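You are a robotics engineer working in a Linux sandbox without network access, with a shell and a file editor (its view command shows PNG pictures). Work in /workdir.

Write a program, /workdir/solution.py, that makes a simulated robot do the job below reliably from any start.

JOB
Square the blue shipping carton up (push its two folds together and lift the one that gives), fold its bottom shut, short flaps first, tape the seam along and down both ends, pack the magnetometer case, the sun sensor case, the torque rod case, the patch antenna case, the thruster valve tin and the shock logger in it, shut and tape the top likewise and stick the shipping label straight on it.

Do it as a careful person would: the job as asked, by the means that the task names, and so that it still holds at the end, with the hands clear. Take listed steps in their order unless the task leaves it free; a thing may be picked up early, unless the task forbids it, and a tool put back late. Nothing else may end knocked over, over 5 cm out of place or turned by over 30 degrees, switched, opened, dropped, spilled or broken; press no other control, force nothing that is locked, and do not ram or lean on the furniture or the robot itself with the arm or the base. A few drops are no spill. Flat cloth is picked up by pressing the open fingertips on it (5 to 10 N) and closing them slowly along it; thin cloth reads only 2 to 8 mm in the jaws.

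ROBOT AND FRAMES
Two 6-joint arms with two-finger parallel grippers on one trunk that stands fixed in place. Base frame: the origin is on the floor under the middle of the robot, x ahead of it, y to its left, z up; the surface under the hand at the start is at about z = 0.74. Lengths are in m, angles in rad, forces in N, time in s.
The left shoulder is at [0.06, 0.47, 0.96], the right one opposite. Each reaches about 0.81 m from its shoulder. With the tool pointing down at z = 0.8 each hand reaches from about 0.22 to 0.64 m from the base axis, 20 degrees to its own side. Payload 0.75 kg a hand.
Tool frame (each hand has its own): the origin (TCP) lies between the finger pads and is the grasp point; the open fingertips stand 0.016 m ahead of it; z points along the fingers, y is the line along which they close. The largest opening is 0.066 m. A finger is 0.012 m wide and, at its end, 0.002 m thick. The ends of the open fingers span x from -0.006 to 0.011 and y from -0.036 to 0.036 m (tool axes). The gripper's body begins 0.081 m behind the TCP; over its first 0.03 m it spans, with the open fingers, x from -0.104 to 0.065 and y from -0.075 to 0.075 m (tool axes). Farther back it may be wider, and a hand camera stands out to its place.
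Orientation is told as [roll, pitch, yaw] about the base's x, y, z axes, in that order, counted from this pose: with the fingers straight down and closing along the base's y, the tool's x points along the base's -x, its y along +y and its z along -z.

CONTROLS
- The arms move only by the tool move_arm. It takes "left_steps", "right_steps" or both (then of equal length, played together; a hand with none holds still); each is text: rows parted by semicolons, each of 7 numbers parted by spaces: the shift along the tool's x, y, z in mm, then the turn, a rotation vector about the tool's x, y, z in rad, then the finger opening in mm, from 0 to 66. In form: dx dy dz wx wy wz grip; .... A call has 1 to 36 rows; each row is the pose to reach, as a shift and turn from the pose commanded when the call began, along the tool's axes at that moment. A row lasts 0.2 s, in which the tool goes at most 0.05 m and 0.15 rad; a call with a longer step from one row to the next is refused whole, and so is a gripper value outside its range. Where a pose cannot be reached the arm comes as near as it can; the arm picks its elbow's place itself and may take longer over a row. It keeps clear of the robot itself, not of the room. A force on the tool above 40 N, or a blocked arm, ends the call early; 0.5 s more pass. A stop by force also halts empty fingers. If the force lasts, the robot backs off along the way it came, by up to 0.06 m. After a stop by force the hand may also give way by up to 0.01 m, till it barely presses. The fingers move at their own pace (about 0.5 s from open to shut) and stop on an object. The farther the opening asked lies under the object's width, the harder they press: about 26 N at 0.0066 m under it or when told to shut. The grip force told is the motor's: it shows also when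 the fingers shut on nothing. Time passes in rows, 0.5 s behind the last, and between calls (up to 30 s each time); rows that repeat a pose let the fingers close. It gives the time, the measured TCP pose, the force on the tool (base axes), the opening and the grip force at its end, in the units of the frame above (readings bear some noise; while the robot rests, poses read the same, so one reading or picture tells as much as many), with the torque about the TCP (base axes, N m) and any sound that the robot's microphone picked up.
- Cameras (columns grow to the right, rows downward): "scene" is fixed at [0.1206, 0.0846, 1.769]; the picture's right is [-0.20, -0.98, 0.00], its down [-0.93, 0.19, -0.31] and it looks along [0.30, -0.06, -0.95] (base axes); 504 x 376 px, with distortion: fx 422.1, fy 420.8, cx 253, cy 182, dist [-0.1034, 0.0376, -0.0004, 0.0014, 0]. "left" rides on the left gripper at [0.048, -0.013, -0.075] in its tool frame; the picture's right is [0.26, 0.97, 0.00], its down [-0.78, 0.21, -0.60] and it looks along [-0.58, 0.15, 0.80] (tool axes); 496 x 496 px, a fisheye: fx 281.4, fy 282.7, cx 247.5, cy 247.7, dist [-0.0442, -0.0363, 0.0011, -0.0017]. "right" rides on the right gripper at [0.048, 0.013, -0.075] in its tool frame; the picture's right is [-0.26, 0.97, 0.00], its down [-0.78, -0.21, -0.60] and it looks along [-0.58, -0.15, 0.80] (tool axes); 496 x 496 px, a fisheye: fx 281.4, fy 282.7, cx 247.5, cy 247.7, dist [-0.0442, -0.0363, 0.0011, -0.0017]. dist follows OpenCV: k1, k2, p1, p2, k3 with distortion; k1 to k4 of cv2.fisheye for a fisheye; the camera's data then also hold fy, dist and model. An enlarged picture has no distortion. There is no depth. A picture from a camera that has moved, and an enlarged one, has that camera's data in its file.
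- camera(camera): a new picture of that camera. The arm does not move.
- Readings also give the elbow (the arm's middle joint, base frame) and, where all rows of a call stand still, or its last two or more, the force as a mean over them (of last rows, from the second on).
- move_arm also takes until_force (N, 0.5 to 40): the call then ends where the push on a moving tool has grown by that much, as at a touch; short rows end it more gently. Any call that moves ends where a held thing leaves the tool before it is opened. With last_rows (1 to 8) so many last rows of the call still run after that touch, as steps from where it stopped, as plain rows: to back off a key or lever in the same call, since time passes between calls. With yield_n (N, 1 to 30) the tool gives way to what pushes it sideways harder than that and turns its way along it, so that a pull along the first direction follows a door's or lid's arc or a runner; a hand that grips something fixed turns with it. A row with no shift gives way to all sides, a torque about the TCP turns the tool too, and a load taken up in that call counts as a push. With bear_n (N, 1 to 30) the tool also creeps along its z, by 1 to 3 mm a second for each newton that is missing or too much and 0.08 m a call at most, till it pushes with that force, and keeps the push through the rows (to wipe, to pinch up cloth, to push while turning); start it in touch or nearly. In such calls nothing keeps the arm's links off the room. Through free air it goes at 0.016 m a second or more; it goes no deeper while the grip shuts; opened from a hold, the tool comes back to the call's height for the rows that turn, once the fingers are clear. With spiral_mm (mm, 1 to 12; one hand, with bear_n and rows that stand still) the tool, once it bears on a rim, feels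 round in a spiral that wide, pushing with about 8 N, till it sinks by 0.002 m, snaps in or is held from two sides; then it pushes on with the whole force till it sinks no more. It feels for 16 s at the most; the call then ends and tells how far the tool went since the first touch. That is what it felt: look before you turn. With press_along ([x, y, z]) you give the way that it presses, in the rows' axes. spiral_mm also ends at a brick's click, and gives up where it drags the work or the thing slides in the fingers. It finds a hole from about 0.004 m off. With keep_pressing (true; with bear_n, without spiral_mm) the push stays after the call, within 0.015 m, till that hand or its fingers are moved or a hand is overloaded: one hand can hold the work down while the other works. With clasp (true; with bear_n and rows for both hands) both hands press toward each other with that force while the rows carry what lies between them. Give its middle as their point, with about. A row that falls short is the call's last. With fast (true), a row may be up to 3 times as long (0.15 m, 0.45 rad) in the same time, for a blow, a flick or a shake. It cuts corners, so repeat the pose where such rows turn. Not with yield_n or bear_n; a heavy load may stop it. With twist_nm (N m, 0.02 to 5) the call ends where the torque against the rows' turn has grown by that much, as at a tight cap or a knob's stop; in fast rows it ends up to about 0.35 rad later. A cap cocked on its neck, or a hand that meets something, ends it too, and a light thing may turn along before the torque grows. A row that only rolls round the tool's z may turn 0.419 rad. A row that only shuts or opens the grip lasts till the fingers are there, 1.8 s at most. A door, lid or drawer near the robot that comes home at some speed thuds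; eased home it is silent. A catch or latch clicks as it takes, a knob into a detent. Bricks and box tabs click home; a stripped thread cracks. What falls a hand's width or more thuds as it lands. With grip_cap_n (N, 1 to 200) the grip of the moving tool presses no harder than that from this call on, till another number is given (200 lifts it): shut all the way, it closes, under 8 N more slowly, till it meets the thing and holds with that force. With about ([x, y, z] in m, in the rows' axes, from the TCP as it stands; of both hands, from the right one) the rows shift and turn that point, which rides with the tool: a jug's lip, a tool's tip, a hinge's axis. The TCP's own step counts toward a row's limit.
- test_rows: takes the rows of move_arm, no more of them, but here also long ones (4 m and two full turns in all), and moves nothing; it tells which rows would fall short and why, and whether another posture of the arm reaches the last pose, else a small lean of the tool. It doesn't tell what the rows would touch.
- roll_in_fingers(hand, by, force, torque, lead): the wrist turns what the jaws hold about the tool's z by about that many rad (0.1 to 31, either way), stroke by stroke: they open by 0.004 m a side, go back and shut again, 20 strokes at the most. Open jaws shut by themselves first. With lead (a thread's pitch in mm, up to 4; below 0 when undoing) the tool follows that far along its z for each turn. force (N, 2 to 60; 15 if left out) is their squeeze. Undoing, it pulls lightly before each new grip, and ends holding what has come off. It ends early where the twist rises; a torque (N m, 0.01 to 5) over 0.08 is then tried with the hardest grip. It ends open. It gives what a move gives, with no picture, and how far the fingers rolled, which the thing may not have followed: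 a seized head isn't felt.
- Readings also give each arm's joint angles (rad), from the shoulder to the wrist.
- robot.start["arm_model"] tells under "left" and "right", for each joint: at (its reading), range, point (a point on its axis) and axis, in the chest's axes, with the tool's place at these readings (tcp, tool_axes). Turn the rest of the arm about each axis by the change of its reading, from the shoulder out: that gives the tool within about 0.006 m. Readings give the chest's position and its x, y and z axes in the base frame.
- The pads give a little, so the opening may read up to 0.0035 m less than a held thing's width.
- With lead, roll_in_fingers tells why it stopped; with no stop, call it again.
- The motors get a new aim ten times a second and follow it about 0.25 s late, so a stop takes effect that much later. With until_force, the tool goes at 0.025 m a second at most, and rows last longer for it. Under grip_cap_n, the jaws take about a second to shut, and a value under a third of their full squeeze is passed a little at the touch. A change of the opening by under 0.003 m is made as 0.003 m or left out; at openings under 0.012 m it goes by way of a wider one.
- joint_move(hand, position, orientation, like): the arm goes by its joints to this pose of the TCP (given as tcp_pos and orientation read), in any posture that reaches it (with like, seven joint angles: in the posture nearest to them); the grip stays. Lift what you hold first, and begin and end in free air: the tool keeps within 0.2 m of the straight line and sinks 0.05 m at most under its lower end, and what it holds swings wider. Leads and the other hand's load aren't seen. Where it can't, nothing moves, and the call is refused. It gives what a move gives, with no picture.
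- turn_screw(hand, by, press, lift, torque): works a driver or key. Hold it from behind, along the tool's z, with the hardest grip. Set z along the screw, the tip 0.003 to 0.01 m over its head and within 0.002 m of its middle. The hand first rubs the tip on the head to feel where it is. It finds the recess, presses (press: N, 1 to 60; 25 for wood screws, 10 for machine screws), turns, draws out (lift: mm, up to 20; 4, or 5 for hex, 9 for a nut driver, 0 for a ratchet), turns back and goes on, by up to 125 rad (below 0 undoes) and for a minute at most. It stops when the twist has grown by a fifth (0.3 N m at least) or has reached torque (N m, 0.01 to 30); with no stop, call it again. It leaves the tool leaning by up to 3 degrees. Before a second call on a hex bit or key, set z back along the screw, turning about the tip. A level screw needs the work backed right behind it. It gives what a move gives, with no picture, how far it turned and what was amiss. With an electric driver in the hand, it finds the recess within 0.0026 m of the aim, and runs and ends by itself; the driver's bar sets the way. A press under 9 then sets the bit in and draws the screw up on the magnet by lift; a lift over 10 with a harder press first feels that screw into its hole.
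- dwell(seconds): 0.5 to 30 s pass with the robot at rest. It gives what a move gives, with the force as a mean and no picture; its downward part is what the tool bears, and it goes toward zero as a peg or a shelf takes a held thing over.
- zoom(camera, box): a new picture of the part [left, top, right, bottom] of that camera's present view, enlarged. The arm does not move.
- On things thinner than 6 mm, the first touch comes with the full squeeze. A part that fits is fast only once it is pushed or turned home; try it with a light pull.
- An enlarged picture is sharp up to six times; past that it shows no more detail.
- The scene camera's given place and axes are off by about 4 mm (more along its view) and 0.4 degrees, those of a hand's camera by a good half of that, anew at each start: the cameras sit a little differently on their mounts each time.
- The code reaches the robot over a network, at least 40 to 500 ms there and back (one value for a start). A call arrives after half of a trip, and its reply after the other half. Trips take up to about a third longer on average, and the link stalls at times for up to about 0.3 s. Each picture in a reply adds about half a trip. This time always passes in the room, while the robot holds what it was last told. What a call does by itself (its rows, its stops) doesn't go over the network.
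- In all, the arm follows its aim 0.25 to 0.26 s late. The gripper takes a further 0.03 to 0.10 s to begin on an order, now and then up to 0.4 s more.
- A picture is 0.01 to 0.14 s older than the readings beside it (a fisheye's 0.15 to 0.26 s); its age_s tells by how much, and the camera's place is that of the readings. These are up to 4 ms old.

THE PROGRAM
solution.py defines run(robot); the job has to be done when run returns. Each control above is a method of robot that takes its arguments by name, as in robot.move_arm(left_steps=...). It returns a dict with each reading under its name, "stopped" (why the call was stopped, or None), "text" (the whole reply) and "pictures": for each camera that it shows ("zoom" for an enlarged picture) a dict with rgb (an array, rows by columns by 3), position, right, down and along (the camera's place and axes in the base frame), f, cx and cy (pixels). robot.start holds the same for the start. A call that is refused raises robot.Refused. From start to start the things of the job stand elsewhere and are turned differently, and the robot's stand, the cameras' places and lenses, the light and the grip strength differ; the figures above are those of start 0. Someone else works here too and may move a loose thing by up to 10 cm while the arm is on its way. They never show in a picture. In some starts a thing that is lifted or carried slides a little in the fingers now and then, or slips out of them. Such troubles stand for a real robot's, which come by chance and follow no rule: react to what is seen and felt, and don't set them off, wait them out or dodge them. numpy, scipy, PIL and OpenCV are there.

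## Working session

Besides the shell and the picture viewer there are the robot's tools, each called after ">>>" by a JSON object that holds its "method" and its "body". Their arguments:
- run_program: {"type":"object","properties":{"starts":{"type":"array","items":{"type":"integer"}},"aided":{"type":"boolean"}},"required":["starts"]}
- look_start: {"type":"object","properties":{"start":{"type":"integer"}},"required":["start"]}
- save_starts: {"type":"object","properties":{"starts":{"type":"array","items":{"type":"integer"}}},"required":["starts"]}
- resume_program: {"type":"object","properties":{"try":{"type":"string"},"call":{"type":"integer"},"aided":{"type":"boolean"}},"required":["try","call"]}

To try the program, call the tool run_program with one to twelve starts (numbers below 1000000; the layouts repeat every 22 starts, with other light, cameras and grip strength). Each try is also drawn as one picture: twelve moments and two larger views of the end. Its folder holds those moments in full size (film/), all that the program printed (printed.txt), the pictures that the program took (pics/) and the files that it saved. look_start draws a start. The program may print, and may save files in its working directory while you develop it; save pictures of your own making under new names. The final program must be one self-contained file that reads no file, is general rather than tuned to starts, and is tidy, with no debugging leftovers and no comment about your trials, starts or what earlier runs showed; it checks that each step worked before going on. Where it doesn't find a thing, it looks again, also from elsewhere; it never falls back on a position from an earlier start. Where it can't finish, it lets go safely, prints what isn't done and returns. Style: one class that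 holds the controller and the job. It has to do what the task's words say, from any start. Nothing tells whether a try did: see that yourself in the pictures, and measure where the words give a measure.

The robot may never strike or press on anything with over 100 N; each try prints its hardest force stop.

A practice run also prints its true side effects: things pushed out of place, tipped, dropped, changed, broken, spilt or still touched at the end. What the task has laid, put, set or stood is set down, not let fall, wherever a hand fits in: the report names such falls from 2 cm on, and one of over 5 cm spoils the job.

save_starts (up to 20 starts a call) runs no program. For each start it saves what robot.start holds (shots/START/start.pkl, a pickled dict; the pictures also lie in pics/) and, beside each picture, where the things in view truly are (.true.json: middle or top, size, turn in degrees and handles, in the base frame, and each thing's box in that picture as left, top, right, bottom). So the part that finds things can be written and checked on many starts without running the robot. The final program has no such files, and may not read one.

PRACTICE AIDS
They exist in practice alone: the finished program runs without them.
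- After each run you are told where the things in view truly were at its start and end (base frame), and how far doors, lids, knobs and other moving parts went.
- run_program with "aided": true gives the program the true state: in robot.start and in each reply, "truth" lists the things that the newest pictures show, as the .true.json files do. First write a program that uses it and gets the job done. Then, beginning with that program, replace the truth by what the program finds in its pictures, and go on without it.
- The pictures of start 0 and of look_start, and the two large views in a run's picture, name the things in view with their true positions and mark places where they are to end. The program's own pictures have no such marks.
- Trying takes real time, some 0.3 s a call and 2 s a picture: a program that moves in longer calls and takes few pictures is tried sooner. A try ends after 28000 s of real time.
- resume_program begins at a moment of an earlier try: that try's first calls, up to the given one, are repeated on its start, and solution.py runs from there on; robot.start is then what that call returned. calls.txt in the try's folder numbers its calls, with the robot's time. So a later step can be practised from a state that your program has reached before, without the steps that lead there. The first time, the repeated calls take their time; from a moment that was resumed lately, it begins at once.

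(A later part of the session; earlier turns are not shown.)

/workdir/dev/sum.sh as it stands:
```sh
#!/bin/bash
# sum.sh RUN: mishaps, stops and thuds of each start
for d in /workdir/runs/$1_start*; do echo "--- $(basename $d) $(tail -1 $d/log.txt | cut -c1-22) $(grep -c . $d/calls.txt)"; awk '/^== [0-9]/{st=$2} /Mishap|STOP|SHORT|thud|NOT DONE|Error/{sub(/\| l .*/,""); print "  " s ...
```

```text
truly, at the end (base frame, m): blue shipping carton middle [0.393, -0.025, 0.792], turned -32.0 degrees; magnetometer case middle [0.433, -0.108, 0.761], turned -35.0 degrees; blue shipping carton inside top [0.347, -0.099, 0.748], turned -32.0 degrees; sun sensor case middle [0.366, -0.062, 0.758], turned -32.0 degrees; torque rod case middle [0.385, -0.161, 0.761], turned -30.0 degrees; patch antenna case middle [0.295, -0.022, 0.758], turned 154.0 degrees; thruster valve tin middle [0.316, -0.124, 0.759], turned 57.0 degrees; shock logger middle [0.264, -0.086, 0.757], turned -30.0 degrees; shipping label middle [0.32, -0.128, 0.845], turned 58.0 degrees; red tape gun middle [0.423, -0.506, 0.769], turned -24.0 degrees
truly, parts that move: blue shipping carton front bottom flap turns from 90 (shut) to 0 (open) degrees: 0 at the start, -0.4 to 90.3 on the way, 90 at the end; blue shipping carton left bottom flap turns from 90 (shut) to 0 (open) degrees: 0 at the start, 0 to 149.5 on the way, 89.7 at the end; blue shipping carton back bottom flap turns from 90 (shut) to 0 (open) degrees: 0 at the start, -0.8 to 90.3 on the way, 90 at the end; blue shipping carton left wall turns from 90 (shut) to 0 (open) degrees: 2 at the start, 2 to 92.1 on the way, 90.6 at the end; blue shipping carton back wall turns from 90 (shut) to 0 (open) degrees: 178 at the start, 45 to 178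 on the way, 89.4 at the end; blue shipping carton front top flap turns from 90 (shut) to 0 (open) degrees: 0 at the start, -0.4 to 90.3 on the way, 90.2 at the end; blue shipping carton left top flap turns from 90 (shut) to 0 (open) degrees: 0 at the start, 0 to 143.6 on the way, 89.9 at the end; blue shipping carton back top flap turns from 90 (shut) to 0 (open) degrees: 0 at the start, -1.2 to 90.3 on the way, 90 at the end

start 154: the program ran to its end; ended at 1512 s after 589 calls; force stops 0; side effects: none; picture: runs/142_start154/film.png
truly, at the start (base frame, m): blue shipping carton middle [0.391, -0.018, 0.742], turned -96.0 degrees; magnetometer case middle [0.532, 0.235, 0.754], turned -41.0 degrees; blue shipping carton inside top [0.346, -0.013, 0.828], turned -96.0 degrees; sun sensor case middle [0.585, 0.082, 0.753], turned 87.0 degrees; torque rod case middle [0.401, 0.359, 0.754], turned -23.0 degrees; patch antenna case middle [0.442, 0.157, 0.751], turned 100.0 degrees; thruster valve tin middle [0.304, 0.316, 0.756], turned 8.0 degrees; shock logger middle [0.334, 0.212, 0.75], turned 44.0 degrees; shipping label middle [0.658, -0.363, 0.815], turned -92.0 degrees; blue shipping carton back wall middle [0.374, -0.187, 0.752], turned to 178.0 degrees (shut 90.0, open 0.0); blue shipping carton back bottom flap middle [0.28, -0.177, 0.752], turned to 0.0 degrees (shut 90.0, open 0.0); blue shipping carton front bottom flap middle [0.297, -0.008, 0.742], turned to 0.0 degrees (shut 90.0, open 0.0); blue shipping carton left wall middle [0.394, 0.017, 0.749], turned to 2.0 degrees (shut 90.0, open 0.0); blue shipping carton left bottom flap middle [0.305, 0.026, 0.749], turned to 0.0 degrees (shut 90.0, open 0.0); blue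 shipping carton back top flap middle [0.467, -0.196, 0.752], turned to 0.0 degrees (shut 90.0, open 0.0); blue shipping carton front top flap middle [0.484, -0.027, 0.742], turned to 0.0 degrees (shut 90.0, open 0.0)
truly, at the end (base frame, m): blue shipping carton middle [0.397, -0.031, 0.792], turned -31.0 degrees; magnetometer case middle [0.433, -0.11, 0.761], turned 146.0 degrees; blue shipping carton inside top [0.352, -0.105, 0.748], turned -31.0 degrees; sun sensor case middle [0.363, -0.067, 0.758], turned 149.0 degrees; torque rod case middle [0.387, -0.166, 0.761], turned 151.0 degrees; patch antenna case middle [0.303, -0.029, 0.758], turned 65.0 degrees; thruster valve tin middle [0.316, -0.126, 0.762], turned 60.0 degrees; shock logger middle [0.266, -0.089, 0.757], turned -37.0 degrees; shipping label middle [0.325, -0.139, 0.845], turned 60.0 degrees
truly, parts that move: blue shipping carton back wall turns from 90 (shut) to 0 (open) degrees: 178 at the start, 45 to 178 on the way, 89.2 at the end; blue shipping carton back bottom flap turns from 90 (shut) to 0 (open) degrees: 0 at the start, -0.8 to 90.3 on the way, 90 at the end; blue shipping carton front bottom flap turns from 90 (shut) to 0 (open) degrees: 0 at the start, -0.1 to 90.3 on the way, 90 at the end; blue shipping carton left wall turns from 90 (shut) to 0 (open) degrees: 2 at the start, 2 to 92.1 on the way, 90.8 at the end; blue shipping carton left bottom flap turns from 90 (shut) to 0 (open) degrees: 0 at the start, 0 to 150.9 on the way, 89.7 at the end; blue shipping carton back top flap turns from 90 (shut) to 0 (open) degrees: 0 at the start, -0.7 to 90.3 on the way, 90 at the end; blue shipping carton front top flap turns from 90 (shut) to 0 (open) degrees: 0 at the start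, -0.3 to 90.3 on the way, 90.2 at the end; blue shipping carton left top flap turns from 90 (shut) to 0 (open) degrees: 0 at the start, 0 to 143.6 on the way, 89.9 at the end
```

```bash
cd /workdir; dev/sum.sh 142; awk '/checkpoint s6/{p=1} p' runs/142_start145/log.txt | cut -c1-220 | head -120
```

```text
--- 142_start1064 [636] t=1483 end | l [ 636
  4: SHORT 126 ["right hand out of reach, approached as far as the arm can: row 23 (row 23: the arm can't take that pose from this posture; short by 0.033 m and 0.105 rad)"]
--- 142_start144 [571] t=1471 end | l [ 571
  8: Mishap: the fingers don't get round the magnetometer case.
--- 142_start145 [316] t=873 end | l [0 316
  7: Mishap: there is no way to move the carton.
  7: Mishap: there is no way to move the carton.
  7: Mishap: there is no way to move the carton.
  7: Mishap: there is no way to move the carton.
  7: NOT DONE turn the carton over
--- 142_start146 [580] t=1450 end | l [ 580
  7: SHORT 278 ["right hand out of reach, approached as far as the arm can: row 19 (row 19: the arm can't take that pose from this posture; short by 0.007 m and 0.035 rad)"]
--- 142_start147 [585] t=1421 end | l [ 585
  3: Mishap: the left hand can't reach [0.42 0.   0.77].
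  7: [253] t=627 STOP stopped in row 3 (right hand): the held thing left the tool; the commanded pose is now the measured  
  9: Mishap: the sun sensor case isn't between the fingers.
--- 142_start148 [642] t=1775 end | l [ 642
  13: Mishap: the shock logger isn't between the fingers.
--- 142_start149 [603] t=1624 end | l [ 603
--- 142_start150 [609] t=1453 end | l [ 609
--- 142_start151 [548] t=1353 end | l [ 548
--- 142_start152 [637] t=1560 end | l [ 637
  11: Mishap: the patch antenna case isn't between the fingers.
--- 142_start153 [614] t=1499 end | l [ 614
  7: SHORT 299 ["right hand out of reach, approached as far as the arm can: row 17 (row 17: the arm can't take that pose from this posture; short by 0.015 m and 0.07 rad)"]
--- 142_start154 [589] t=1512 end | l [ 589
  11: SHORT 369 ["left hand out of reach, approached as far as the arm can: row 19 (row 19: the arm can't take that pose from this posture; short by 0.025 m and 0.122 rad)"]
checkpoint s6 call 271
NOTE 0.35,-0.14,139 
== 7 turn the carton over
  [273] fit magnetometer scene 0.76 [0.335 0.251 0.754] -38.6  
  [273] fit sun scene 1.00 [0.39  0.349 0.753] -20.3  
  [273] fit torque scene 0.68 [ 0.598 -0.213  0.754] 80.9  
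  [273] fit patch scene 0.89 [ 0.599 -0.082  0.751] 156.8  
  [273] fit thruster scene 0.73 [0.55  0.229 0.756] 0.0  
  [273] fit shock scene 0.98 [0.467 0.224 0.75 ] 50.6  
  [273] fit tape scene 0.86 [ 0.431 -0.568  0.769] 6.3  
  [274] fit magnetometer scene 0.81 [0.335 0.251 0.754] -38.6  
  [274] fit sun scene 1.00 [0.39  0.349 0.753] -20.4  
  [274] fit torque scene 0.69 [ 0.598 -0.213  0.754] 80.9  
  [274] fit patch scene 0.93 [ 0.599 -0.082  0.751] 156.9  
  [274] fit thruster scene 0.66 [0.55  0.229 0.756] 0.0  
  [274] fit shock scene 0.98 [0.467 0.224 0.75 ] 50.5  
  [274] fit tape scene 0.85 [ 0.431 -0.568  0.769] 6.4  
  easiest take the magnetometer case ['T', 0.05, 0] {'l': (1.0, [-0.7, 0.2, 2.1, 0.0, 0.9, 0.0])}
  easiest take the sun sensor case ['T', 0.045, 0] {'l': (1.0, [-0.4, 0.2, 2.1, 0.0, 0.9, -0.0])}
  easiest take the torque rod case ['T', 0.028, 0] {'r': (0.78, [0.5, 0.8, 1.0, -0.1, 1.1, -0.9])}
  easiest take the patch antenna case ['T', 0.055, -36] {'r': (0.62, [0.5, 0.8, 1.3, 0.6, 0.7, -1.1])}
  easiest take the thruster valve tin ['T', 0.048, 0] {'l': (0.88, [-0.5, 0.8, 1.1, 0.0, 1.3, 0.6])}
  easiest take the shock logger ['T', 0.036, 0] {'l': (0.81, [-0.5, 0.6, 1.5, 0.0, 1.1, -1.4])}
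  easiest hold the carton T {'l': (0.97, [-0.9, 0.3, 2.0, -1.5, 0.5, -1.2])}
  easiest hold the carton T {'r': (0.97, [0.0, 0.2, 2.1, -2.1, -1.2, 0.9])}
  [279] fit carton left 0.91 [ 0.352 -0.143  0.876] 139.1 [88.  0.  0. -0.  0.] [ 0.7 -0.5  0.4 -1.9  0.  -1.3]
  [281] fit carton right 0.97 [ 0.351 -0.142  0.876] 138.7 [88.  1.  0. -0. -0.] [ 0.  -0.1 -0.1 -0.3 -0.4 -2. ]
[282] t=787 mv | l [ 0.317 -0.014  0.902] e[ 0 -1  1] F[-3  5  1] g59.8 | r [ 0.384 -0.272  0.9  ] e[ 0  0 -1] F[ 2 -1  3] g59.8
[283] t=788 mv | l [ 0.318 -0.02   0.899] e[ 0 -1  3] F[-4  7  3] g60.5 | r [ 0.386 -0.268  0.896] e[ 2 -2  0] F[ 2 -3  3] g60.2
[285] t=796 mv | l [0.424 0.108 0.898] e[3 2 2] F[-7  6  2] g60.5 | r [ 0.28  -0.107  0.894] e[ 1 -1 -2] F[-2 -7  1] g59.8
[286] t=798 mv | l [0.424 0.108 0.898] e[3 3 2] F[-5  4  3] g60.5 | r [ 0.281 -0.106  0.894] e[ 1  0 -2] F[-2 -7  2] g59.8
[288] t=802 mv | l [0.445 0.129 0.921] e[1 0 2] F[-9  4  0] g60.2 | r [ 0.26  -0.127  0.912] e[ 0 -1 -3] F[ 0  5 -3] g59.5
  [291] fit carton scene 0.88 [0.35  0.001 0.876] 89.8 [88.  0.  0.  0.  0.] 
  [292] fit magnetometer scene 0.83 [0.335 0.251 0.754] -38.6  
  [292] fit sun scene 0.98 [0.39  0.349 0.753] -20.4  
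  [292] fit torque scene 0.68 [ 0.598 -0.213  0.754] 80.9  
  [292] fit patch scene 0.96 [ 0.599 -0.082  0.751] 157.0  
  [292] fit thruster scene 0.65 [0.549 0.229 0.756] 0.0  
  [292] fit shock scene 1.00 [0.468 0.224 0.75 ] 50.7  
  [292] fit tape scene 0.86 [ 0.431 -0.568  0.769] 6.3  
  easiest hold the carton T {'l': (0.98, [-0.3, 0.6, 2.1, 1.4, -1.3, -0.5])}
  easiest hold the carton T {'r': (0.98, [0.3, 0.6, 2.1, -1.4, -1.3, 0.5])}
  [296] fit carton left 0.93 [0.353 0.001 0.876] 90.3 [88.  0. -0.  1.  0.] [ 0.6 -0.4  0.5 -1.6  0.1 -1.4]
  [298] fit carton right 0.99 [0.351 0.001 0.876] 89.6 [88.  1. -0.  1. -1.] [ 0.1 -0.1 -0.1 -0.3 -0.3 -1.9]
[299] t=840 mv | l [0.397 0.133 0.877] e[0 1 1] F[-4  1  2] g60.2 | r [ 0.396 -0.131  0.877] e[1 0 1] F[-3 -1  3] g59.5
[300] t=842 mv | l [0.401 0.127 0.878] e[10 10  0] F[-2 18  6] g60.5 | r [ 0.395 -0.123  0.877] e[ 6 -8  0] F[ -5 -18   5] g59.8
[302] t=851 mv | l [0.357 0.125 0.883] e[12  8  1] F[-2 17  5] g60.5 | r [ 0.354 -0.125  0.877] e[ 8 -8 -5] F[ -5 -17   2] g59.8
[303] t=853 mv | l [0.358 0.126 0.879] e[13  9  3] F[-3 22  6] g60.5 | r [ 0.354 -0.125  0.874] e[ 8 -8 -1] F[ -4 -20   5] g59.2
[305] t=857 mv | l [0.352 0.16  0.877] e[-1  0 -1] F[ 4 -2 -5] g60.2 | r [ 0.348 -0.16   0.872] e[-1  0 -2] F[ 2  2 -5] g59.5
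  UPPER 0 expected 0 [0.0, 0.081]
  [309] fit carton scene 0.80 [0.354 0.    0.828] 88.7 [89.  0.  1. -0.  1.] 
  [310] fit magnetometer scene 0.83 [0.335 0.251 0.754] -38.7  
  [310] fit sun scene 0.98 [0.39  0.349 0.753] -20.3  
  [310] fit torque scene 0.68 [ 0.598 -0.213  0.754] 80.9  
  [310] fit patch scene 0.85 [ 0.6   -0.082  0.751] 157.1  
  [310] fit thruster scene 0.66 [0.55  0.229 0.756] 0.0  
  [310] fit shock scene 0.99 [0.467 0.225 0.75 ] 50.8  
  [310] fit tape scene 0.85 [ 0.431 -0.568  0.769] 6.4  
Mishap: there is no way to move the carton.
  [311] fit magnetometer scene 0.81 [0.335 0.251 0.754] -38.7  
  [311] fit sun scene 1.00 [0.39  0.349 0.753] -20.3  
  [311] fit torque scene 0.69 [ 0.598 -0.213  0.754] 80.9  
  [311] fit patch scene 0.94 [ 0.599 -0.082  0.751] 156.9  
  [311] fit thruster scene 0.68 [0.549 0.229 0.756] 0.0  
  [311] fit shock scene 0.92 [0.467 0.225 0.75 ] 50.6  
  [311] fit tape scene 0.86 [ 0.431 -0.568  0.769] 6.4  
  [312] fit magnetometer scene 0.83 [0.335 0.251 0.754] -38.8  
  [312] fit sun scene 0.99 [0.39  0.349 0.753] -20.3  
  [312] fit torque scene 0.69 [ 0.598 -0.213  0.754] 80.9  
  [312] fit patch scene 0.97 [ 0.599 -0.082  0.751] 156.9  
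  [312] fit thruster scene 0.64 [0.549 0.229 0.756] 0.0  
  [312] fit shock scene 0.95 [0.467 0.225 0.75 ] 50.6  
  [312] fit tape scene 0.87 [ 0.431 -0.568  0.769] 6.3  
Mishap: there is no way to move the carton.
  [313] fit magnetometer scene 0.84 [0.335 0.251 0.754] -38.7  
  [313] fit sun scene 0.99 [0.39  0.349 0.753] -20.3  
  [313] fit torque scene 0.68 [ 0.598 -0.213  0.754] 80.9  
  [313] fit patch scene 0.92 [ 0.599 -0.082  0.751] 156.9  
  [313] fit thruster scene 0.72 [0.55  0.229 0.756] 0.0  
  [313] fit shock scene 0.96 [0.467 0.225 0.75 ] 50.6  
  [313] fit tape scene 0.84 [ 0.431 -0.568  0.769] 6.3  
  [314] fit magnetometer scene 0.81 [0.335 0.251 0.754] -38.7  
  [314] fit sun scene 0.99 [0.39  0.349 0.753] -20.3  
  [314] fit torque scene 0.68 [ 0.598 -0.213  0.754] 80.9  
  [314] fit patch scene 0.87 [ 0.6   -0.082  0.751] 157.0  
  [314] fit thruster scene 0.67 [0.549 0.229 0.756] 0.0  
  [314] fit shock scene 0.94 [0.467 0.225 0.75 ] 50.6  
  [314] fit tape scene 0.85 [ 0.431 -0.568  0.769] 6.4  
Mishap: there is no way to move the carton.
  [315] fit magnetometer scene 0.79 [0.335 0.251 0.754] -38.8  
  [315] fit sun scene 0.99 [0.39  0.349 0.753] -20.3  
  [315] fit torque scene 0.68 [ 0.598 -0.213  0.754] 80.9  
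  [315] fit patch scene 0.90 [ 0.6   -0.082  0.751] 157.2  
  [315] fit thruster scene 0.65 [0.55  0.229 0.756] 0.0  
  [315] fit shock scene 0.94 [0.467 0.225 0.75 ] 50.7  
  [315] fit tape scene 0.85 [ 0.431 -0.568  0.769] 6.4  
  [316] fit magnetometer scene 0.87 [0.335 0.251 0.754] -38.6  
  [316] fit sun scene 0.99 [0.39  0.349 0.753] -20.3  
  [316] fit torque scene 0.69 [ 0.598 -0.213  0.754] 80.9  
  [316] fit patch scene 0.95 [ 0.6   -0.082  0.751] 157.1  
  [316] fit thruster scene 0.70 [0.55  0.229 0.756] 0.0  
  [316] fit shock scene 0.95 [0.467 0.225 0.75 ] 50.5  
  [316] fit tape scene 0.87 [ 0.431 -0.568  0.769] 6.3  
Mishap: there is no way to move the carton.
 truth None 
checkpoint s7 call 316
NOT DONE turn the carton over
 truth None 
[316] t=873 end | l [0.151 0.611 1.046] e[0 0 3] F[ 1  1 -1] g60.2 | r [ 0.151 -0.611  1.043] e[1 0 0] F[ 1 -1 -4] g59.5
```

```bash
cd /workdir/src; cat 55_carry.py
```

```text
    # ------------------------------------------------------------ moving the carton

    def hull(self):
        """The box round the square carton with its upper flaps straight, in its own frame."""
        points = corners(carton_boxes(SQUARE, np.zeros(4), self.lower_flaps)).reshape(-1, 3)
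        return box((points.min(0) + points.max(0)) / 2, np.ptp(points, axis=0))

    def resting(self, T, lift=0.0):
        """A pose of the carton, raised or lowered until its lowest point is so high over the table."""
        return shifted(T, UP * (TABLE + lift - corners(placed(T, self.hull()))[..., 2].min()))

    def spots(self, places, *rolls):
        """The carton's poses at places (x, y, yaw), with x counted from as near to the robot as the table allows."""
        near = max(self.edge + 0.085, 0.35)
        return [self.resting(upright((near + x, y, 0), rad(yaw)) @ rolled(roll))
                for x, y, yaw in places for roll in rolls or [0]]

    def rated(self, spots, then=lambda T, most: most):
        """The spots that are clear of other things, each with how easy then(T, most) finds the next steps there."""
        others = balls_round(self.surroundings(CARTON, "table", "platform"))
        rooms = [(T, min(0.9, clearance(others, placed(T, self.hull())) / 0.025)) for T in spots]
        return [(T, then(T, room)) for T, room in rooms if room > 0]

    def see_carton(self, *flaps):
        """Measure where the squared carton is; its upper flaps are as they were, or at one of these sets of angles."""
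        T = self.resting(self.where(CARTON))
        self.see_guesses([(T, (90, *angles)) for angles in flaps or [self.flaps()]])

    def upper_side(self, T):
        """Which side of the taped carton is seen to be up near a pose: -1 its bottom, 0 a printed wall, 1 its open top.

        Its outline is much the same in all three cases.
        """
        middle = upright((*placed(T, self.hull())[0, 0, :2], TABLE + 0.18), azimuth(T[:3, 0]))
        top = apply(middle, level_grid((-0.09, -0.066), (0.09, 0.066), 0.003, 0))
        view = self.view(SCENE, top, 0.15)
        tape, letters = [sample(likeness(name, view), project(view, top)).mean() for name in (TAPE, LABEL)]
        return -1 if tape > 0.15 else 0 if letters > 0.03 else 1

    def clasps(self, side, *poses):
        """Ways to lay the fingers' ends, which alone hold by friction, on a short wall: high up at all these poses."""
        middle = sum(T[2, :3] * (0.875 - T[2, 3]) for T in poses).clip((0, -0.045, -0.03), (0, 0.045, 0.03))
        return [facing(middle + (side * (LENGTH / 2 + CARD), 0, 0), (-side, 0, 0), y=(0, sign, 0)) @ pitched(pitch)
                for pitch in (8, 0, -8) for sign in (1, -1)]

    def ease_of_clasping(self, T, most=0.9):
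        return self.ease_of(*[(self.clasps(side, T), lambda H, hand=hand: {hand: [backed(T @ H, 0.035), T @ H]}, CLASP)
                              for hand, side in SIDES], most=most)

    def stand_up(self, *then):
        """Lift the carton by its short walls and roll it, a quarter at a time, till the flaps to be folded point up."""
        for _ in range(8):
            T = self.where(CARTON)
            if T[2, 2] > 0.5:
                return
            self.look_round()
            upside_down, hard_to_clasp = T[2, 2] < -0.5, self.ease_of_clasping(T) < 0.4
            if hard_to_clasp and upside_down:
                self.slide_shut()
            elif hard_to_clasp:
                self.slide_lying()
            else:
                spots = (self.rated(self.spots(ACROSS, 90, -90), self.ease_of_clasping) if upside_down
                         else self.rated(self.spots(ACROSS), *then))
                self.carry(spots, self.clasps, CLASP, CLASP, lift=0.04, squeeze=10)
        raise Failed("the carton doesn't get turned over")

    def slide(self, spots, *how):
        """Slide the carton to the best of some rated spots, or half of the way if the hands can't follow it there."""
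        return self.carry(spots + [(blend(self.where(CARTON), T, 0.5), 0.7 * ease) for T, ease in spots], *how)

    def slide_lying(self):
        """Nudge the carton on its side to where both hands can clasp it."""
        def grasps(side, start, _):
            up = start[2, :3]
            tip, way = vec(side * (LENGTH / 2 + CARD + 0.005), 0, 0) + up * 0.03, -side * vec(1, 0, 0)
            hands = [facing(tip, way * math.sin(rad(tilt)) - up * math.cos(rad(tilt)), y=(0, 0, sign))
                     for tilt in (55, 42, 68, 30) for sign in (1, -1)]
            return [turned(H, way * swivel, tip) for swivel in (0, 0.6, -0.6) for H in hands]

        T = self.where(CARTON)
        off = wrap(SQUARE - azimuth(T[:3, 0]))
        spots = [shifted(turned(T, UP * off * share, T[:3, 3]), heading(SQUARE - off + off * share / 2) * by)
                 for by in (0, 0.04, -0.04, 0.08, -0.08, 0.12, -0.12) for share in (1, 0.5, 0)]
        self.slide(self.rated(spots, self.ease_of_clasping), grasps, CLASP, CLASP)

    def slide_shut(self):
        """Slide the carton, taped side up, to where both hands can clasp it; each goes astride a corner."""
        def grasps(side, *_):
            out = side * unit((1, 1, 0))
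            tip = side * vec(LENGTH / 2 + CARD, WIDTH / 2 + CARD, 0) + out * (0.005 - CLASP / 2) - UP * 0.02
            return [facing(tip, UP * math.cos(rad(tilt)) - out * math.sin(rad(tilt)), y=np.cross(UP, out) * sign)
                    for tilt in (55, 40) for sign in (-1, 1)]

        self.slide(self.rated(self.spots(ACROSS, 180), self.ease_of_clasping), grasps, CLASP, CLASP)

    def slide_open(self, places, ease):
        """Slide the carton by its two standing long flaps to the one of some places where it is easiest to go on."""
        def grasps(side, *_):
            over_short_flap = ((0.08, 40), (0.09, 60)) if self.flaps()[1::2].min() > 76 else ()
            across, height = -side * (WIDTH + CARD) / 2, HINGE[0] + FLAP - 0.035
            return [pointing(vec(side * along, across, height), vec(-side, 0, 0), tilt, y=(0, sign, 0))
                    for along, tilt in ((0.06, 20), (0.06, 0), *over_short_flap, (0, 0)) for sign in (1, -1)]

        self.look_round()
        spots = self.rated(self.spots(places), ease)
        for _ in range(4):
            if 0.6 * self.slide(spots, grasps, 0.04, 0, 0.003) < ease(self.where(CARTON)):
                return
        raise Failed("the carton doesn't get to where it is needed")

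    def carry(self, spots, grasps, wide, narrow, lift=0.0, squeeze=0):
        """Take the carton in both hands to the best of some rated spots. Gives that one's rating.

        grasps(side, start, goal) gives a hand's choices; the fingers come at a wide opening and hold at a narrow one.
        """
        others = balls_round(self.surroundings(CARTON, "table", "platform"))
        way = {}

        def course(goal):
            start = self.resting(self.where(CARTON))
            between = [self.resting(blend(start, goal, t), lift) for t in np.linspace(0, 1, 9)]
            return [start, *between, self.resting(goal, min(lift, 0.006)), goal]

        def path(grasp, steps):
            poses = [T @ grasp for T in steps[:1] + steps[1:-2:2] + steps[-1:]]
            return [backed(poses[0], back), *poses, backed(poses[-1], back)]

        def plan():
            best = 0
            for goal, rating in spots:
                if rating <= 1.1 * best:
                    continue
                steps, tried = course(goal), {}
                ease = min(rating, *[0.2 + clearance(others, placed(T, self.hull())) / 0.02 for T in steps[3:]])
                try:
                    for hand, side in SIDES:
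                        tried[hand] = self.easiest("hold the carton", grasps(side, steps[0], goal),
                                                   lambda grasp: {hand: path(grasp, steps)}, CARTON,
                                                   opening=wide, least=1.1 * best, most=ease)
                        ease = self.ease
                except Failed:
                    continue
                best = ease
                way.update(tried, goal=goal, rating=rating)
            if not best:
                raise Failed("there is no way to move the carton")
            return {hand: (way[hand][1][hand], wide) for hand in HANDS}

        def holding(poses):
            return {hand: [self.pressing(hand, T @ way[hand][0], -side * squeeze * T[:3, 0]) for T in poses]
                    for hand, side in SIDES}

        def beside(T, *gaps):
            return {hand: [backed(T @ way[hand][0], gap) for gap in gaps] for hand in HANDS}

        back = 0.035 if narrow else 0.06
        self.approach(CARTON, plan)
        steps = course(way["goal"])
        self.move(beside(steps[0], 0.008), 0.06)
        self.move(holding(steps[:1]), 0.025)
        self.set_grip(dict.fromkeys(HANDS, narrow))
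        if self.move(holding(steps[1:-1]), 0.08):
            self.move(holding(steps[-1:]), 0.02, rest=1)
        else:
            self.move({hand: shifted(self.aim(hand), -UP * lift) for hand in HANDS}, 0.03)
        self.set_grip(dict.fromkeys(HANDS, wide))
        self.move({hand: [backed(self.at(hand), gap) for gap in (0.003, back)] for hand in HANDS}, 0.05)
        self.expect(CARTON, steps[-1])
        self.park(*HANDS)
        between = [blend(steps[0], steps[-1], t) for t in (0.7, 0.3)]
        poses = steps[-1], steps[0], *[resting_on(T, end) for T in between for end in (steps[-1], steps[0])]
        if squeeze and self.lower_flaps:
            up = self.upper_side(steps[-1])
            poses = [T for T in poses if round(T[2, 2]) == up] or poses
        self.see_guesses([(T, (90, *self.flaps())) for T in poses])
        return way["rating"]
```

```bash
cd /workdir/src; cat 30_motion.py; cat 80_job.py; cat /workdir/dev/offl.py; ls /workdir/runs/142_start145 | head -80
```

```text
class Packer:
    """The controller and the job."""

    def __init__(self, robot):
        self.robot, self.reading, self.heard, self.stopped = robot, robot.start, [], None
        self.lenses = robot.start["pictures"]
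        self.mounts = {hand: inverse(self.read_pose(hand)) @ camera_pose(self.lenses[hand]) for hand in HANDS}

        # The estimate, its covariance, and for each thing that lies about the pose from which its part is counted.
        self.state = np.zeros(sum(len(spread) for spread in SPREADS.values()))
        self.doubt = np.diag(np.concatenate(list(SPREADS.values())) ** 2)
        self.base = {}
        self.fixtures = {"platform": PLATFORM, "table": box((0.7, 0, TABLE - 0.1), (1.1, 2.4, 0.2))}
        self.edge, self.gun_place, self.lower_flaps, self.fallen = WORKTOP[0][0], None, 0, set()

        # For each hand: its last command, the joint angles meant by that, and the way each joint last turned.
        self.sent, self.joints, self.side = {}, {}, {}
        self.parks = {hand: self.parking(hand, side) for hand, side in SIDES}
        self.grip, self.load = dict.fromkeys(HANDS, OPEN), dict.fromkeys(HANDS, NO_LOAD)

        # For each hand what it holds, by name and as balls; for each such thing the hand's pose on it, and its place.
        self.holding, self.held = dict.fromkeys(HANDS), {hand: [] for hand in HANDS}
        self.holds, self.taken_from = {GUN: GUN_HOLD}, {}

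        # What planning has chosen: how easy its last choice is, and how the hands are held at the folds and the label.
        self.ease, self.stance, self.skew, self.amends, self.peeled = 0, {}, 0, pose(), None
        self.random = np.random.default_rng(0)
        for hand in HANDS:
            self.hold_still(hand)

    # ------------------------------------------------------------ moving

    def call(self, control, **arguments):
        """Use a control of the robot, and keep its readings and the sounds that it tells of."""
        reply = getattr(self.robot, control)(**arguments)
        if "left_tcp_pos" in reply:
            self.reading = reply
        self.heard += re.findall(r"\b(?:rip|snap|thud)\b", reply["text"])
        return reply

    def read_pose(self, hand):
        R = Rotation.from_euler("xyz", self.reading[hand + "_orientation"]).as_matrix() @ FINGERS_DOWN
        return backed(pose(self.reading[hand + "_tcp_pos"], R), -TIP)

    def read_joints(self, hand):
        q = np.delete(self.reading[hand + "_joint angles"], 2) * JOINT_SIGN[hand]
        exact = solve(hand, self.read_pose(hand), q)
        return q if exact is None else exact

    def hold_still(self, hand):
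        """Command the hand to stay where it is, so that the pose that further rows start from is known."""
        q = self.joints[hand] = self.read_joints(hand)
        self.side[hand] = np.zeros(6)
        self.sent[hand] = forward(hand, q + drag(hand, q, self.side[hand], self.load[hand]))
        T = backed(self.sent[hand], TIP)
        self.call("joint_move", hand=hand, position=T[:3, 3].tolist(),
                  orientation=Rotation.from_matrix(T[:3, :3] @ FINGERS_DOWN).as_euler("xyz").tolist(),
                  like=np.insert(q * JOINT_SIGN[hand], 2, 0).tolist())

    def offsets(self, hand):
        """By how much the joints' true angles differ from their readings."""
        return self.state[PART["zero", hand]] + self.state[PART["play", hand]]

    def at(self, hand):
        """Where the hand truly is."""
        return forward(hand, self.read_joints(hand) + self.offsets(hand))

    def aim(self, hand):
        """Where the hand was last told to be."""
        return forward(hand, self.joints[hand] + self.offsets(hand))

    def lag(self, hand):
        """How far something holds the fingertips off their aim."""
        return self.at(hand)[:3, 3] - self.aim(hand)[:3, 3]

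    def gap(self, hand):
        return self.reading[hand + "_finger_gap"]

    def send(self, rows, **options):
        """Play rows of (joint angles, opening) for one hand or both. Tells whether they ran to their end."""
        aims = {}
        for hand in rows:
            aims[hand] = [(self.sent[hand], self.grip[hand])]
            for q, opening in rows[hand]:
                self.side[hand] = np.clip(self.side[hand] + (q - self.joints[hand]) / 0.0015, -1, 1)
                self.joints[hand], self.grip[hand] = q, opening
                aims[hand].append((forward(hand, q + drag(hand, q, self.side[hand], self.load[hand])), opening))
        fine = {hand: [] for hand in rows}
        for i in range(len(aims[hand]) - 1):
            steps = [apart(backed(a[i][0], TIP), backed(a[i + 1][0], TIP)) for a in aims.values()]
            parts = 1 + int((np.array(steps) / (0.048, 0.145)).max())
            for hand, a in aims.items():
                fine[hand] += [(blend(a[i][0], a[i + 1][0], (k + 1) / parts), a[i + 1][1]) for k in range(parts)]
        for first in range(0, len(fine[hand]), 36):
            text = {}
            for hand in rows:
                origin, lines = inverse(backed(self.sent[hand], TIP)), []
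                for T, opening in fine[hand][first:first + 36]:
                    step = origin @ backed(T, TIP)
                    numbers = [*step[:3, 3] * 1000, *rotvec(step[:3, :3]), min(opening, OPEN) * 1000]
                    lines.append(" ".join(f"{n:.5f}" for n in numbers))
                    self.sent[hand] = T
                text[hand + "_steps"] = "; ".join(lines)
            reply = self.call("move_arm", **text, **options)
            self.stopped, short = reply["stopped"], "out of reach" in reply["text"]
            for hand in HANDS if self.stopped else rows if short else ():
                self.hold_still(hand)
            for hand, name in self.holding.items():
                if name and ("left the tool" in str(self.stopped) if name == LABEL else self.gap(hand) < 0.008):
                    self.lose(hand)
            if self.stopped or short:
                return False
        return True

    def move(self, paths, speed=0.15, rest=0, **options):
        """Lead one hand or both through key poses, each a pose or a pair of pose and opening."""
        keys = {}
        for hand, path in paths.items():
            keys[hand] = [(self.aim(hand), self.grip[hand])]
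            for key in path if isinstance(path, list) else [path]:
                keys[hand].append(key if isinstance(key, tuple) else (key, keys[hand][-1][1]))
        rows = {hand: [(self.joints[hand], None)] for hand in paths}
        for i in range(len(keys[hand]) - 1):
            steps = np.array([apart(k[i][0], k[i + 1][0]) for k in keys.values()])
            parts = 1 + int((steps / (0.2 * speed, min(0.125, 1.2 * speed))).max())
            for part in range(parts):
                goals = {hand: self.joints_for(hand, blend(k[i][0], k[i + 1][0], (part + 1) / parts), rows[hand][-1][0])
                         for hand, k in keys.items()}
                shoulder = max(abs(q[1] - rows[hand][-1][0][1]) for hand, q in goals.items())
                for hand, q in goals.items():
                    between = np.linspace(rows[hand][-1][0], q, 2 + int(shoulder / (0.4 * speed + 0.002)))
                    rows[hand] += [(q, keys[hand][i + 1][1]) for q in between[1:]]
        return self.send({hand: r[1:] + r[-1:] * rest for hand, r in rows.items()}, **options)

    def joints_for(self, hand, T, near):
        """What the joints have to read for the hand to be at a pose, or as near as it gets to one just out of reach."""
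        T = shifted(T, unit(SHOULDER[hand] - backed(T, HAND)[:3, 3]) * np.clip(0.004 - spare_reach(hand, T), 0, 0.008))
        q = solve(hand, T, near + self.offsets(hand))
        if q is None:
            raise Failed(f"the {hand} hand can't reach {np.round(T[:3, 3], 2)}")
        return q - self.offsets(hand)

    def pressing(self, hand, T, force):
        """The aim that makes the soft arm push with a force while its fingertips are at a pose."""
        q = solve(hand, T, self.posture(hand))
        if q is None:
            return T
        _, points, axes = chain(hand, q)
        return forward(hand, q + COMPLIANCE * (np.cross(T[:3, 3] - points, force) * axes).sum(1))

    def set_grip(self, openings, **options):
        return self.send({hand: [(self.joints[hand], g)] * 3 for hand, g in openings.items()}, **options)

    def hold(self, hand, name, hold):
        """Note that a hand, at a pose in a thing's frame, has taken that thing up."""
        self.holding[hand], self.holds[name] = name, hold
        self.held[hand] = [balls_round(placed(inverse(hold), SHAPES[name]))]
        self.taken_from.setdefault(name, self.where(name))
        del self.base[name]

    def lose(self, hand):
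        """Note that what a hand held has slipped out, and break the step off."""
        name = self.holding[hand]
        self.expect(name, resting_on(self.at(hand) @ inverse(self.holds[name]), self.taken_from[name]))
        self.fallen.add(name)
        self.let_go(hand, 0.04)
        raise Failed(f"the {name} slipped out of the {hand} hand")

    def let_go(self, hand, opening):
        self.taken_from.pop(self.holding[hand], None)
        self.holding[hand], self.held[hand], self.load[hand] = None, [], NO_LOAD
        self.set_grip({hand: opening}, grip_cap_n=200)

    # ------------------------------------------------------------ finding a way

    def surroundings(self, *but):
        """The boxes of all that is known to stand about, save the things named."""
        return np.vstack([boxes for name, boxes in self.fixtures.items() if name not in but]
                         + [self.boxes(name) for name in self.base if name not in but])

    def posture(self, hand):
        """The true joint angles that the arm was last told to take."""
        return self.joints[hand] + self.offsets(hand)

    def room(self, hand, *but, opening=None, laden=True):
        """A function of the arm's joint angles: its gap to all but the things named. An arm named counts as parked."""
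        boxes, other = self.surroundings(*but), OTHER[hand]
        posture = self.parks[other] if other in but else self.posture(other)
        other = arm_balls(other, posture, self.grip[other], *self.held[other])

        def gap(q):
            balls = arm_balls(hand, q, self.grip[hand] if opening is None else opening, *self.held[hand] * laden)
            return min(clearance(balls, boxes), (cdist(balls[:, :3], other[:, :3]) - balls[:, 3:] - other[:, 3]).min())
        return gap

    def way(self, hand, goal, opening, margin):
        """The shortest clear way to some joint angles that is found among postures round its two ends."""
        start, gap = self.posture(hand), self.room(hand, opening=opening)
        ends = [(forward(hand, q), q, gap(q)) for q in (start, goal)]

        def clear(q):
            T = forward(hand, q)
            needed = min(margin, *[own - 0.004 + 6 * margin * np.dot(apart(T, end), (1, 0.1)) for end, _, own in ends])
            return joint_room(q) > 0.03 and gap(q) > needed

        def stops():
            for end, q, _ in ends:
                for by in (0.06, 0.12, 0.2):
                    for T in (backed(end, by), shifted(end, UP * by), shifted(backed(end, by), UP * by)):
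                        yield solve(hand, T, q)
            for _ in range(60):
                q = start + (goal - start) * self.random.random()
                q[:3] += (self.parks[hand] - q)[:3] * self.random.random(3) ** 2
                yield q + self.random.normal(0, 0.2, 6)

        nodes, checked, more = [start, goal], {}, stops()
        while True:
            cost = cdist(np.multiply(nodes, SWING), np.multiply(nodes, SWING)) + 0.05
            for pair, good in checked.items():
                cost[pair] *= good
            before, route = dijkstra(cost, indices=0, return_predecessors=True)[1], [1]
            while route[0] > 0:
                route.insert(0, before[route[0]])
            if route[0] < 0:
                fresh = [q for q in more if q is not None and clear(q)]
                if not fresh:
                    return None
                nodes += fresh
                continue
            for pair in zip(route, route[1:]):
                if pair not in checked:
                    checked[pair] = all(map(clear, np.linspace(*[nodes[i] for i in pair], 3 + int(cost[pair] / 0.02))))
                if not checked[pair]:
                    break
            else:
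                return [nodes[i] for i in route]

    def travel(self, hand, goal, opening=None, near=None, speed=0.2):
        """Take the hand through free air to a pose or to joint angles."""
        q = goal if np.ndim(goal) == 1 else solve(hand, goal, near)
        opening = self.grip[hand] if opening is None else opening
        for _ in range(3):
            ways = (self.way(hand, q, opening, margin) for margin in (0.035, 0.025, 0.018, 0.012) if q is not None)
            way = next(filter(None, ways), None)
            if not way:
                raise Failed(f"there is no clear way for the {hand} hand")
            self.forget(("play", hand))
            rows = []
            for a, b in zip(way, way[1:]):
                poses = [forward(hand, between) for between in np.linspace(a, b, 9)]
                parts = 1 + int(8 * (np.array(list(map(apart, poses, poses[1:]))) / (0.2 * speed, 0.65 * speed)).max())
                rows += [(between - self.offsets(hand), opening) for between in np.linspace(a, b, parts + 1)[1:]]
            if self.send({hand: rows}) and np.abs(self.read_joints(hand) - self.joints[hand]).max() < 1:
                return
            if self.stopped:
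                break
            self.hold_still(hand)
        raise Failed(f"the {hand} hand was stopped on its way")

    def parking(self, hand, side):
        """Joint angles with which an arm is folded up at its side, and hides little from the scene camera."""
        eye = camera_pose(self.lenses[SCENE])[:3, 3]
        rays = unit(level_grid((0.27, -0.62), (0.75, 0.53), 0.03, TABLE).reshape(-1, 1, 3) - eye)

        def hidden(q):
            balls = arm_balls(hand, q, OPEN)
            return (np.linalg.norm(np.cross(rays, balls[:, :3] - eye), axis=2) < balls[:, 3]).any(1).mean()

        return min((vec(side * turn, -0.75, 2.2, 0, 1.55, 0) for turn in (1, 1.5)), key=lambda q: hidden(q) // 0.02)

    def park(self, *hands):
        """Take arms to their sides, out of the way and out of the scene camera's view."""
        for hand in hands:
            if np.abs(self.joints[hand] - self.parks[hand]).max() > 0.2:
                self.travel(hand, self.parks[hand])

    def easiest(self, what, choices, paths, *but, least=0, most=0.9, **hand_as):
        """Of several choices the one whose paths, given for each hand, are easiest; the earlier of equal ones.

        Gives that choice and, for each hand, the joint angles to begin with; self.ease tells how easy it is.
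        """
        gaps = {hand: self.room(hand, *HANDS, *but, **hand_as) for hand in HANDS}
        self.ease, best = least, None
        for choice in choices:
            if self.ease >= most:
                break
            tried = {hand: rehearse(hand, poses, gaps[hand], least=self.ease) for hand, poses in paths(choice).items()}
            ease = min(most, *[ease for ease, _ in tried.values()])
            if ease > self.ease * (1.05 if best else 1):
                self.ease, best = ease, (choice, {hand: q for hand, (_, q) in tried.items()})
        if not best:
            raise Failed(f"there is no room to {what}")
        return best

    def ease_of(self, *searches, most=0.9):
        """How easy the hardest of several things is, each given as the choices and paths for easiest()."""
        try:
            for choices, paths, opening in searches:
                self.easiest("", choices, paths, CARTON, opening=opening, most=most)
                most = self.ease
        except Failed:
            return 0
        return most

    # ------------------------------------------------------------ the job

    def shut_and_tape(self):
        """Fold the upper flaps, the short ones first, and tape them, going on from where they are seen to be."""
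        half_done = [(a, 88, b, 88) for a, b in ((0, 0), (48, 48), (90, 48), (48, 90))]
        self.see_carton(self.flaps(), *half_done, (0, 0, 0, 0))
        if self.flaps()[1::2].min() < 76:
            self.fold_short_flaps()
        if self.flaps()[::2].max() < 20:
            self.slide_open(ASLANT, self.ease_of_taping)
        self.fold_long_flaps()
        self.take_gun()
        self.lay_tape()

    def turn_over(self):
        """Stand the carton on its taped bottom, where it is easy to pack."""
        if not self.lower_flaps:
            self.lower_flaps = SQUARE
            self.expect_carton(self.where(CARTON) @ rolled(180), (90, 0, 0, 0, 0))
        self.make_room()
        self.stand_up(self.ease_of_packing)

    def clear_hands(self):
        """Draw the hands back from what they touch, lay down what they hold, and park them."""
        for hand in sorted(HANDS, key=lambda hand: bool(self.holding[hand])):
            name, T = self.holding[hand], self.at(hand)
            if not name and self.reading[hand + "_grip_force"] > 5:
                self.let_go(hand, self.gap(hand) + 0.015)
            path = [T, backed(T, 0.008), shifted(backed(T, 0.012), UP * 0.06)]
            if T[2, 3] < 1 and rehearse(hand, path, start=self.posture(hand))[0]:
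                self.move({hand: path}, 0.06)
            if name == GUN:
                self.lift_gun()
                self.put_gun_back()
            elif name in ITEMS:
                self.put_aside(hand)
            self.park(hand)

    def attempt(self, step, *arguments):
        """Do a step. After a mishap, clear the hands and begin it anew. Tells whether it got done."""
        for again in range(4):
            try:
                if again:
                    self.clear_hands()
                step(*arguments)
                return True
            except (Failed, self.robot.Refused, LookupError, ValueError, cv2.error) as mishap:
                print(f"Mishap: {mishap}.")
        return False

    def steps(self):
        """The job, as (what it is in words, the step, its arguments)."""
        return [("check the arms by their cameras", self.calibrate), ("find the things", self.survey),
                ("make room", self.make_room), ("square the carton up", self.square_up),
                ("stand it bottom up", self.stand_up), ("shut and tape its bottom", self.shut_and_tape),
                ("put the tape gun down", self.return_gun), ("turn the carton over", self.turn_over),
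                *[("pack the " + name, self.pack, name) for name in ITEMS],
                ("shut and tape the top", self.shut_and_tape), ("put the tape gun back", self.return_gun),
                ("lay the label on", self.lay_label), ("press its end on", self.smooth_label),
                ("see that the label is straight", self.check_label)]

    def do_job(self):
        """Do the steps in their order, up to one that fails; a tape gun that is astray doesn't hold up the rest."""
        undone, stuck = [], False
        for words, step, *arguments in self.steps():
            if stuck or not self.attempt(step, *arguments):
                undone.append(words)
                stuck = stuck or step != self.return_gun
        if self.holding[RIGHT] == LABEL:
            self.attempt(self.return_label)
        self.attempt(self.clear_hands)
        print(f"Not done: {'; '.join(undone)}." if undone else "The carton is packed, taped and labelled.")


def run(robot):
    Packer(robot).do_job()
# offline: load a checkpoint into a Packer with no robot
import sys, pickle, glob, os
_src = ''.join(open(f).read() for f in sorted(glob.glob('/workdir/src/[0-8][0-9]_*.py'))) + open('/workdir/src/dev.py').read()
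exec(_src)
import builtins; print = builtins.print
def load(path):
    s = Packer.__new__(Packer); s.__dict__.update(pickle.load(open(path, 'rb'))); return s
calls.txt
edge.png
f0006_carton.png
f0007_instruction.png
f0010_carton.png
f0013_carton.png
f0016_carton.png
f0019_carton.png
f0023_carton.png
f0026_carton.png
f0029_carton.png
f0032_carton.png
f0037_magnetometer.png
f0038_sun.png
f0039_torque.png
f0040_patch.png
f0041_thruster.png
f0042_shock.png
f0044_tape.png
f0045_shipping.png
f0046_magnetometer.png
f0046_patch.png
f0046_shock.png
f0046_sun.png
f0046_tape.png
f0046_thruster.png
f0046_torque.png
f0049_magnetometer.png
f0065_magnetometer.png
f0068_sun.png
f0084_sun.png
f0087_torque.png
f0092_torque.png
f0093_carton.png
f0097_carton.png
f0099_carton.png
f0112_carton.png
f0116_carton.png
f0118_carton.png
f0129_carton.png
f0132_carton.png
f0134_magnetometer.png
f0134_patch.png
f0134_shock.png
f0134_sun.png
f0134_tape.png
f0134_thruster.png
f0134_torque.png
f0135_torque.png
f0140_carton.png
f0142_carton.png
f0153_carton.png
f0154_carton.png
f0158_carton.png
f0160_carton.png
f0167_carton.png
f0168_magnetometer.png
f0168_patch.png
f0168_shock.png
f0168_sun.png
f0168_tape.png
f0168_thruster.png
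f0168_torque.png
f0172_carton.png
f0174_carton.png
f0184_carton.png
f0188_carton.png
f0190_carton.png
f0196_carton.png
f0197_tape.png
f0200_tape.png
f0209_tape.png
f0215_tape.png
f0228_tape.png
f0243_tape.png
f0259_carton.png
f0264_tape.png
f0271_tape.png
f0273_magnetometer.png
f0273_patch.png
```

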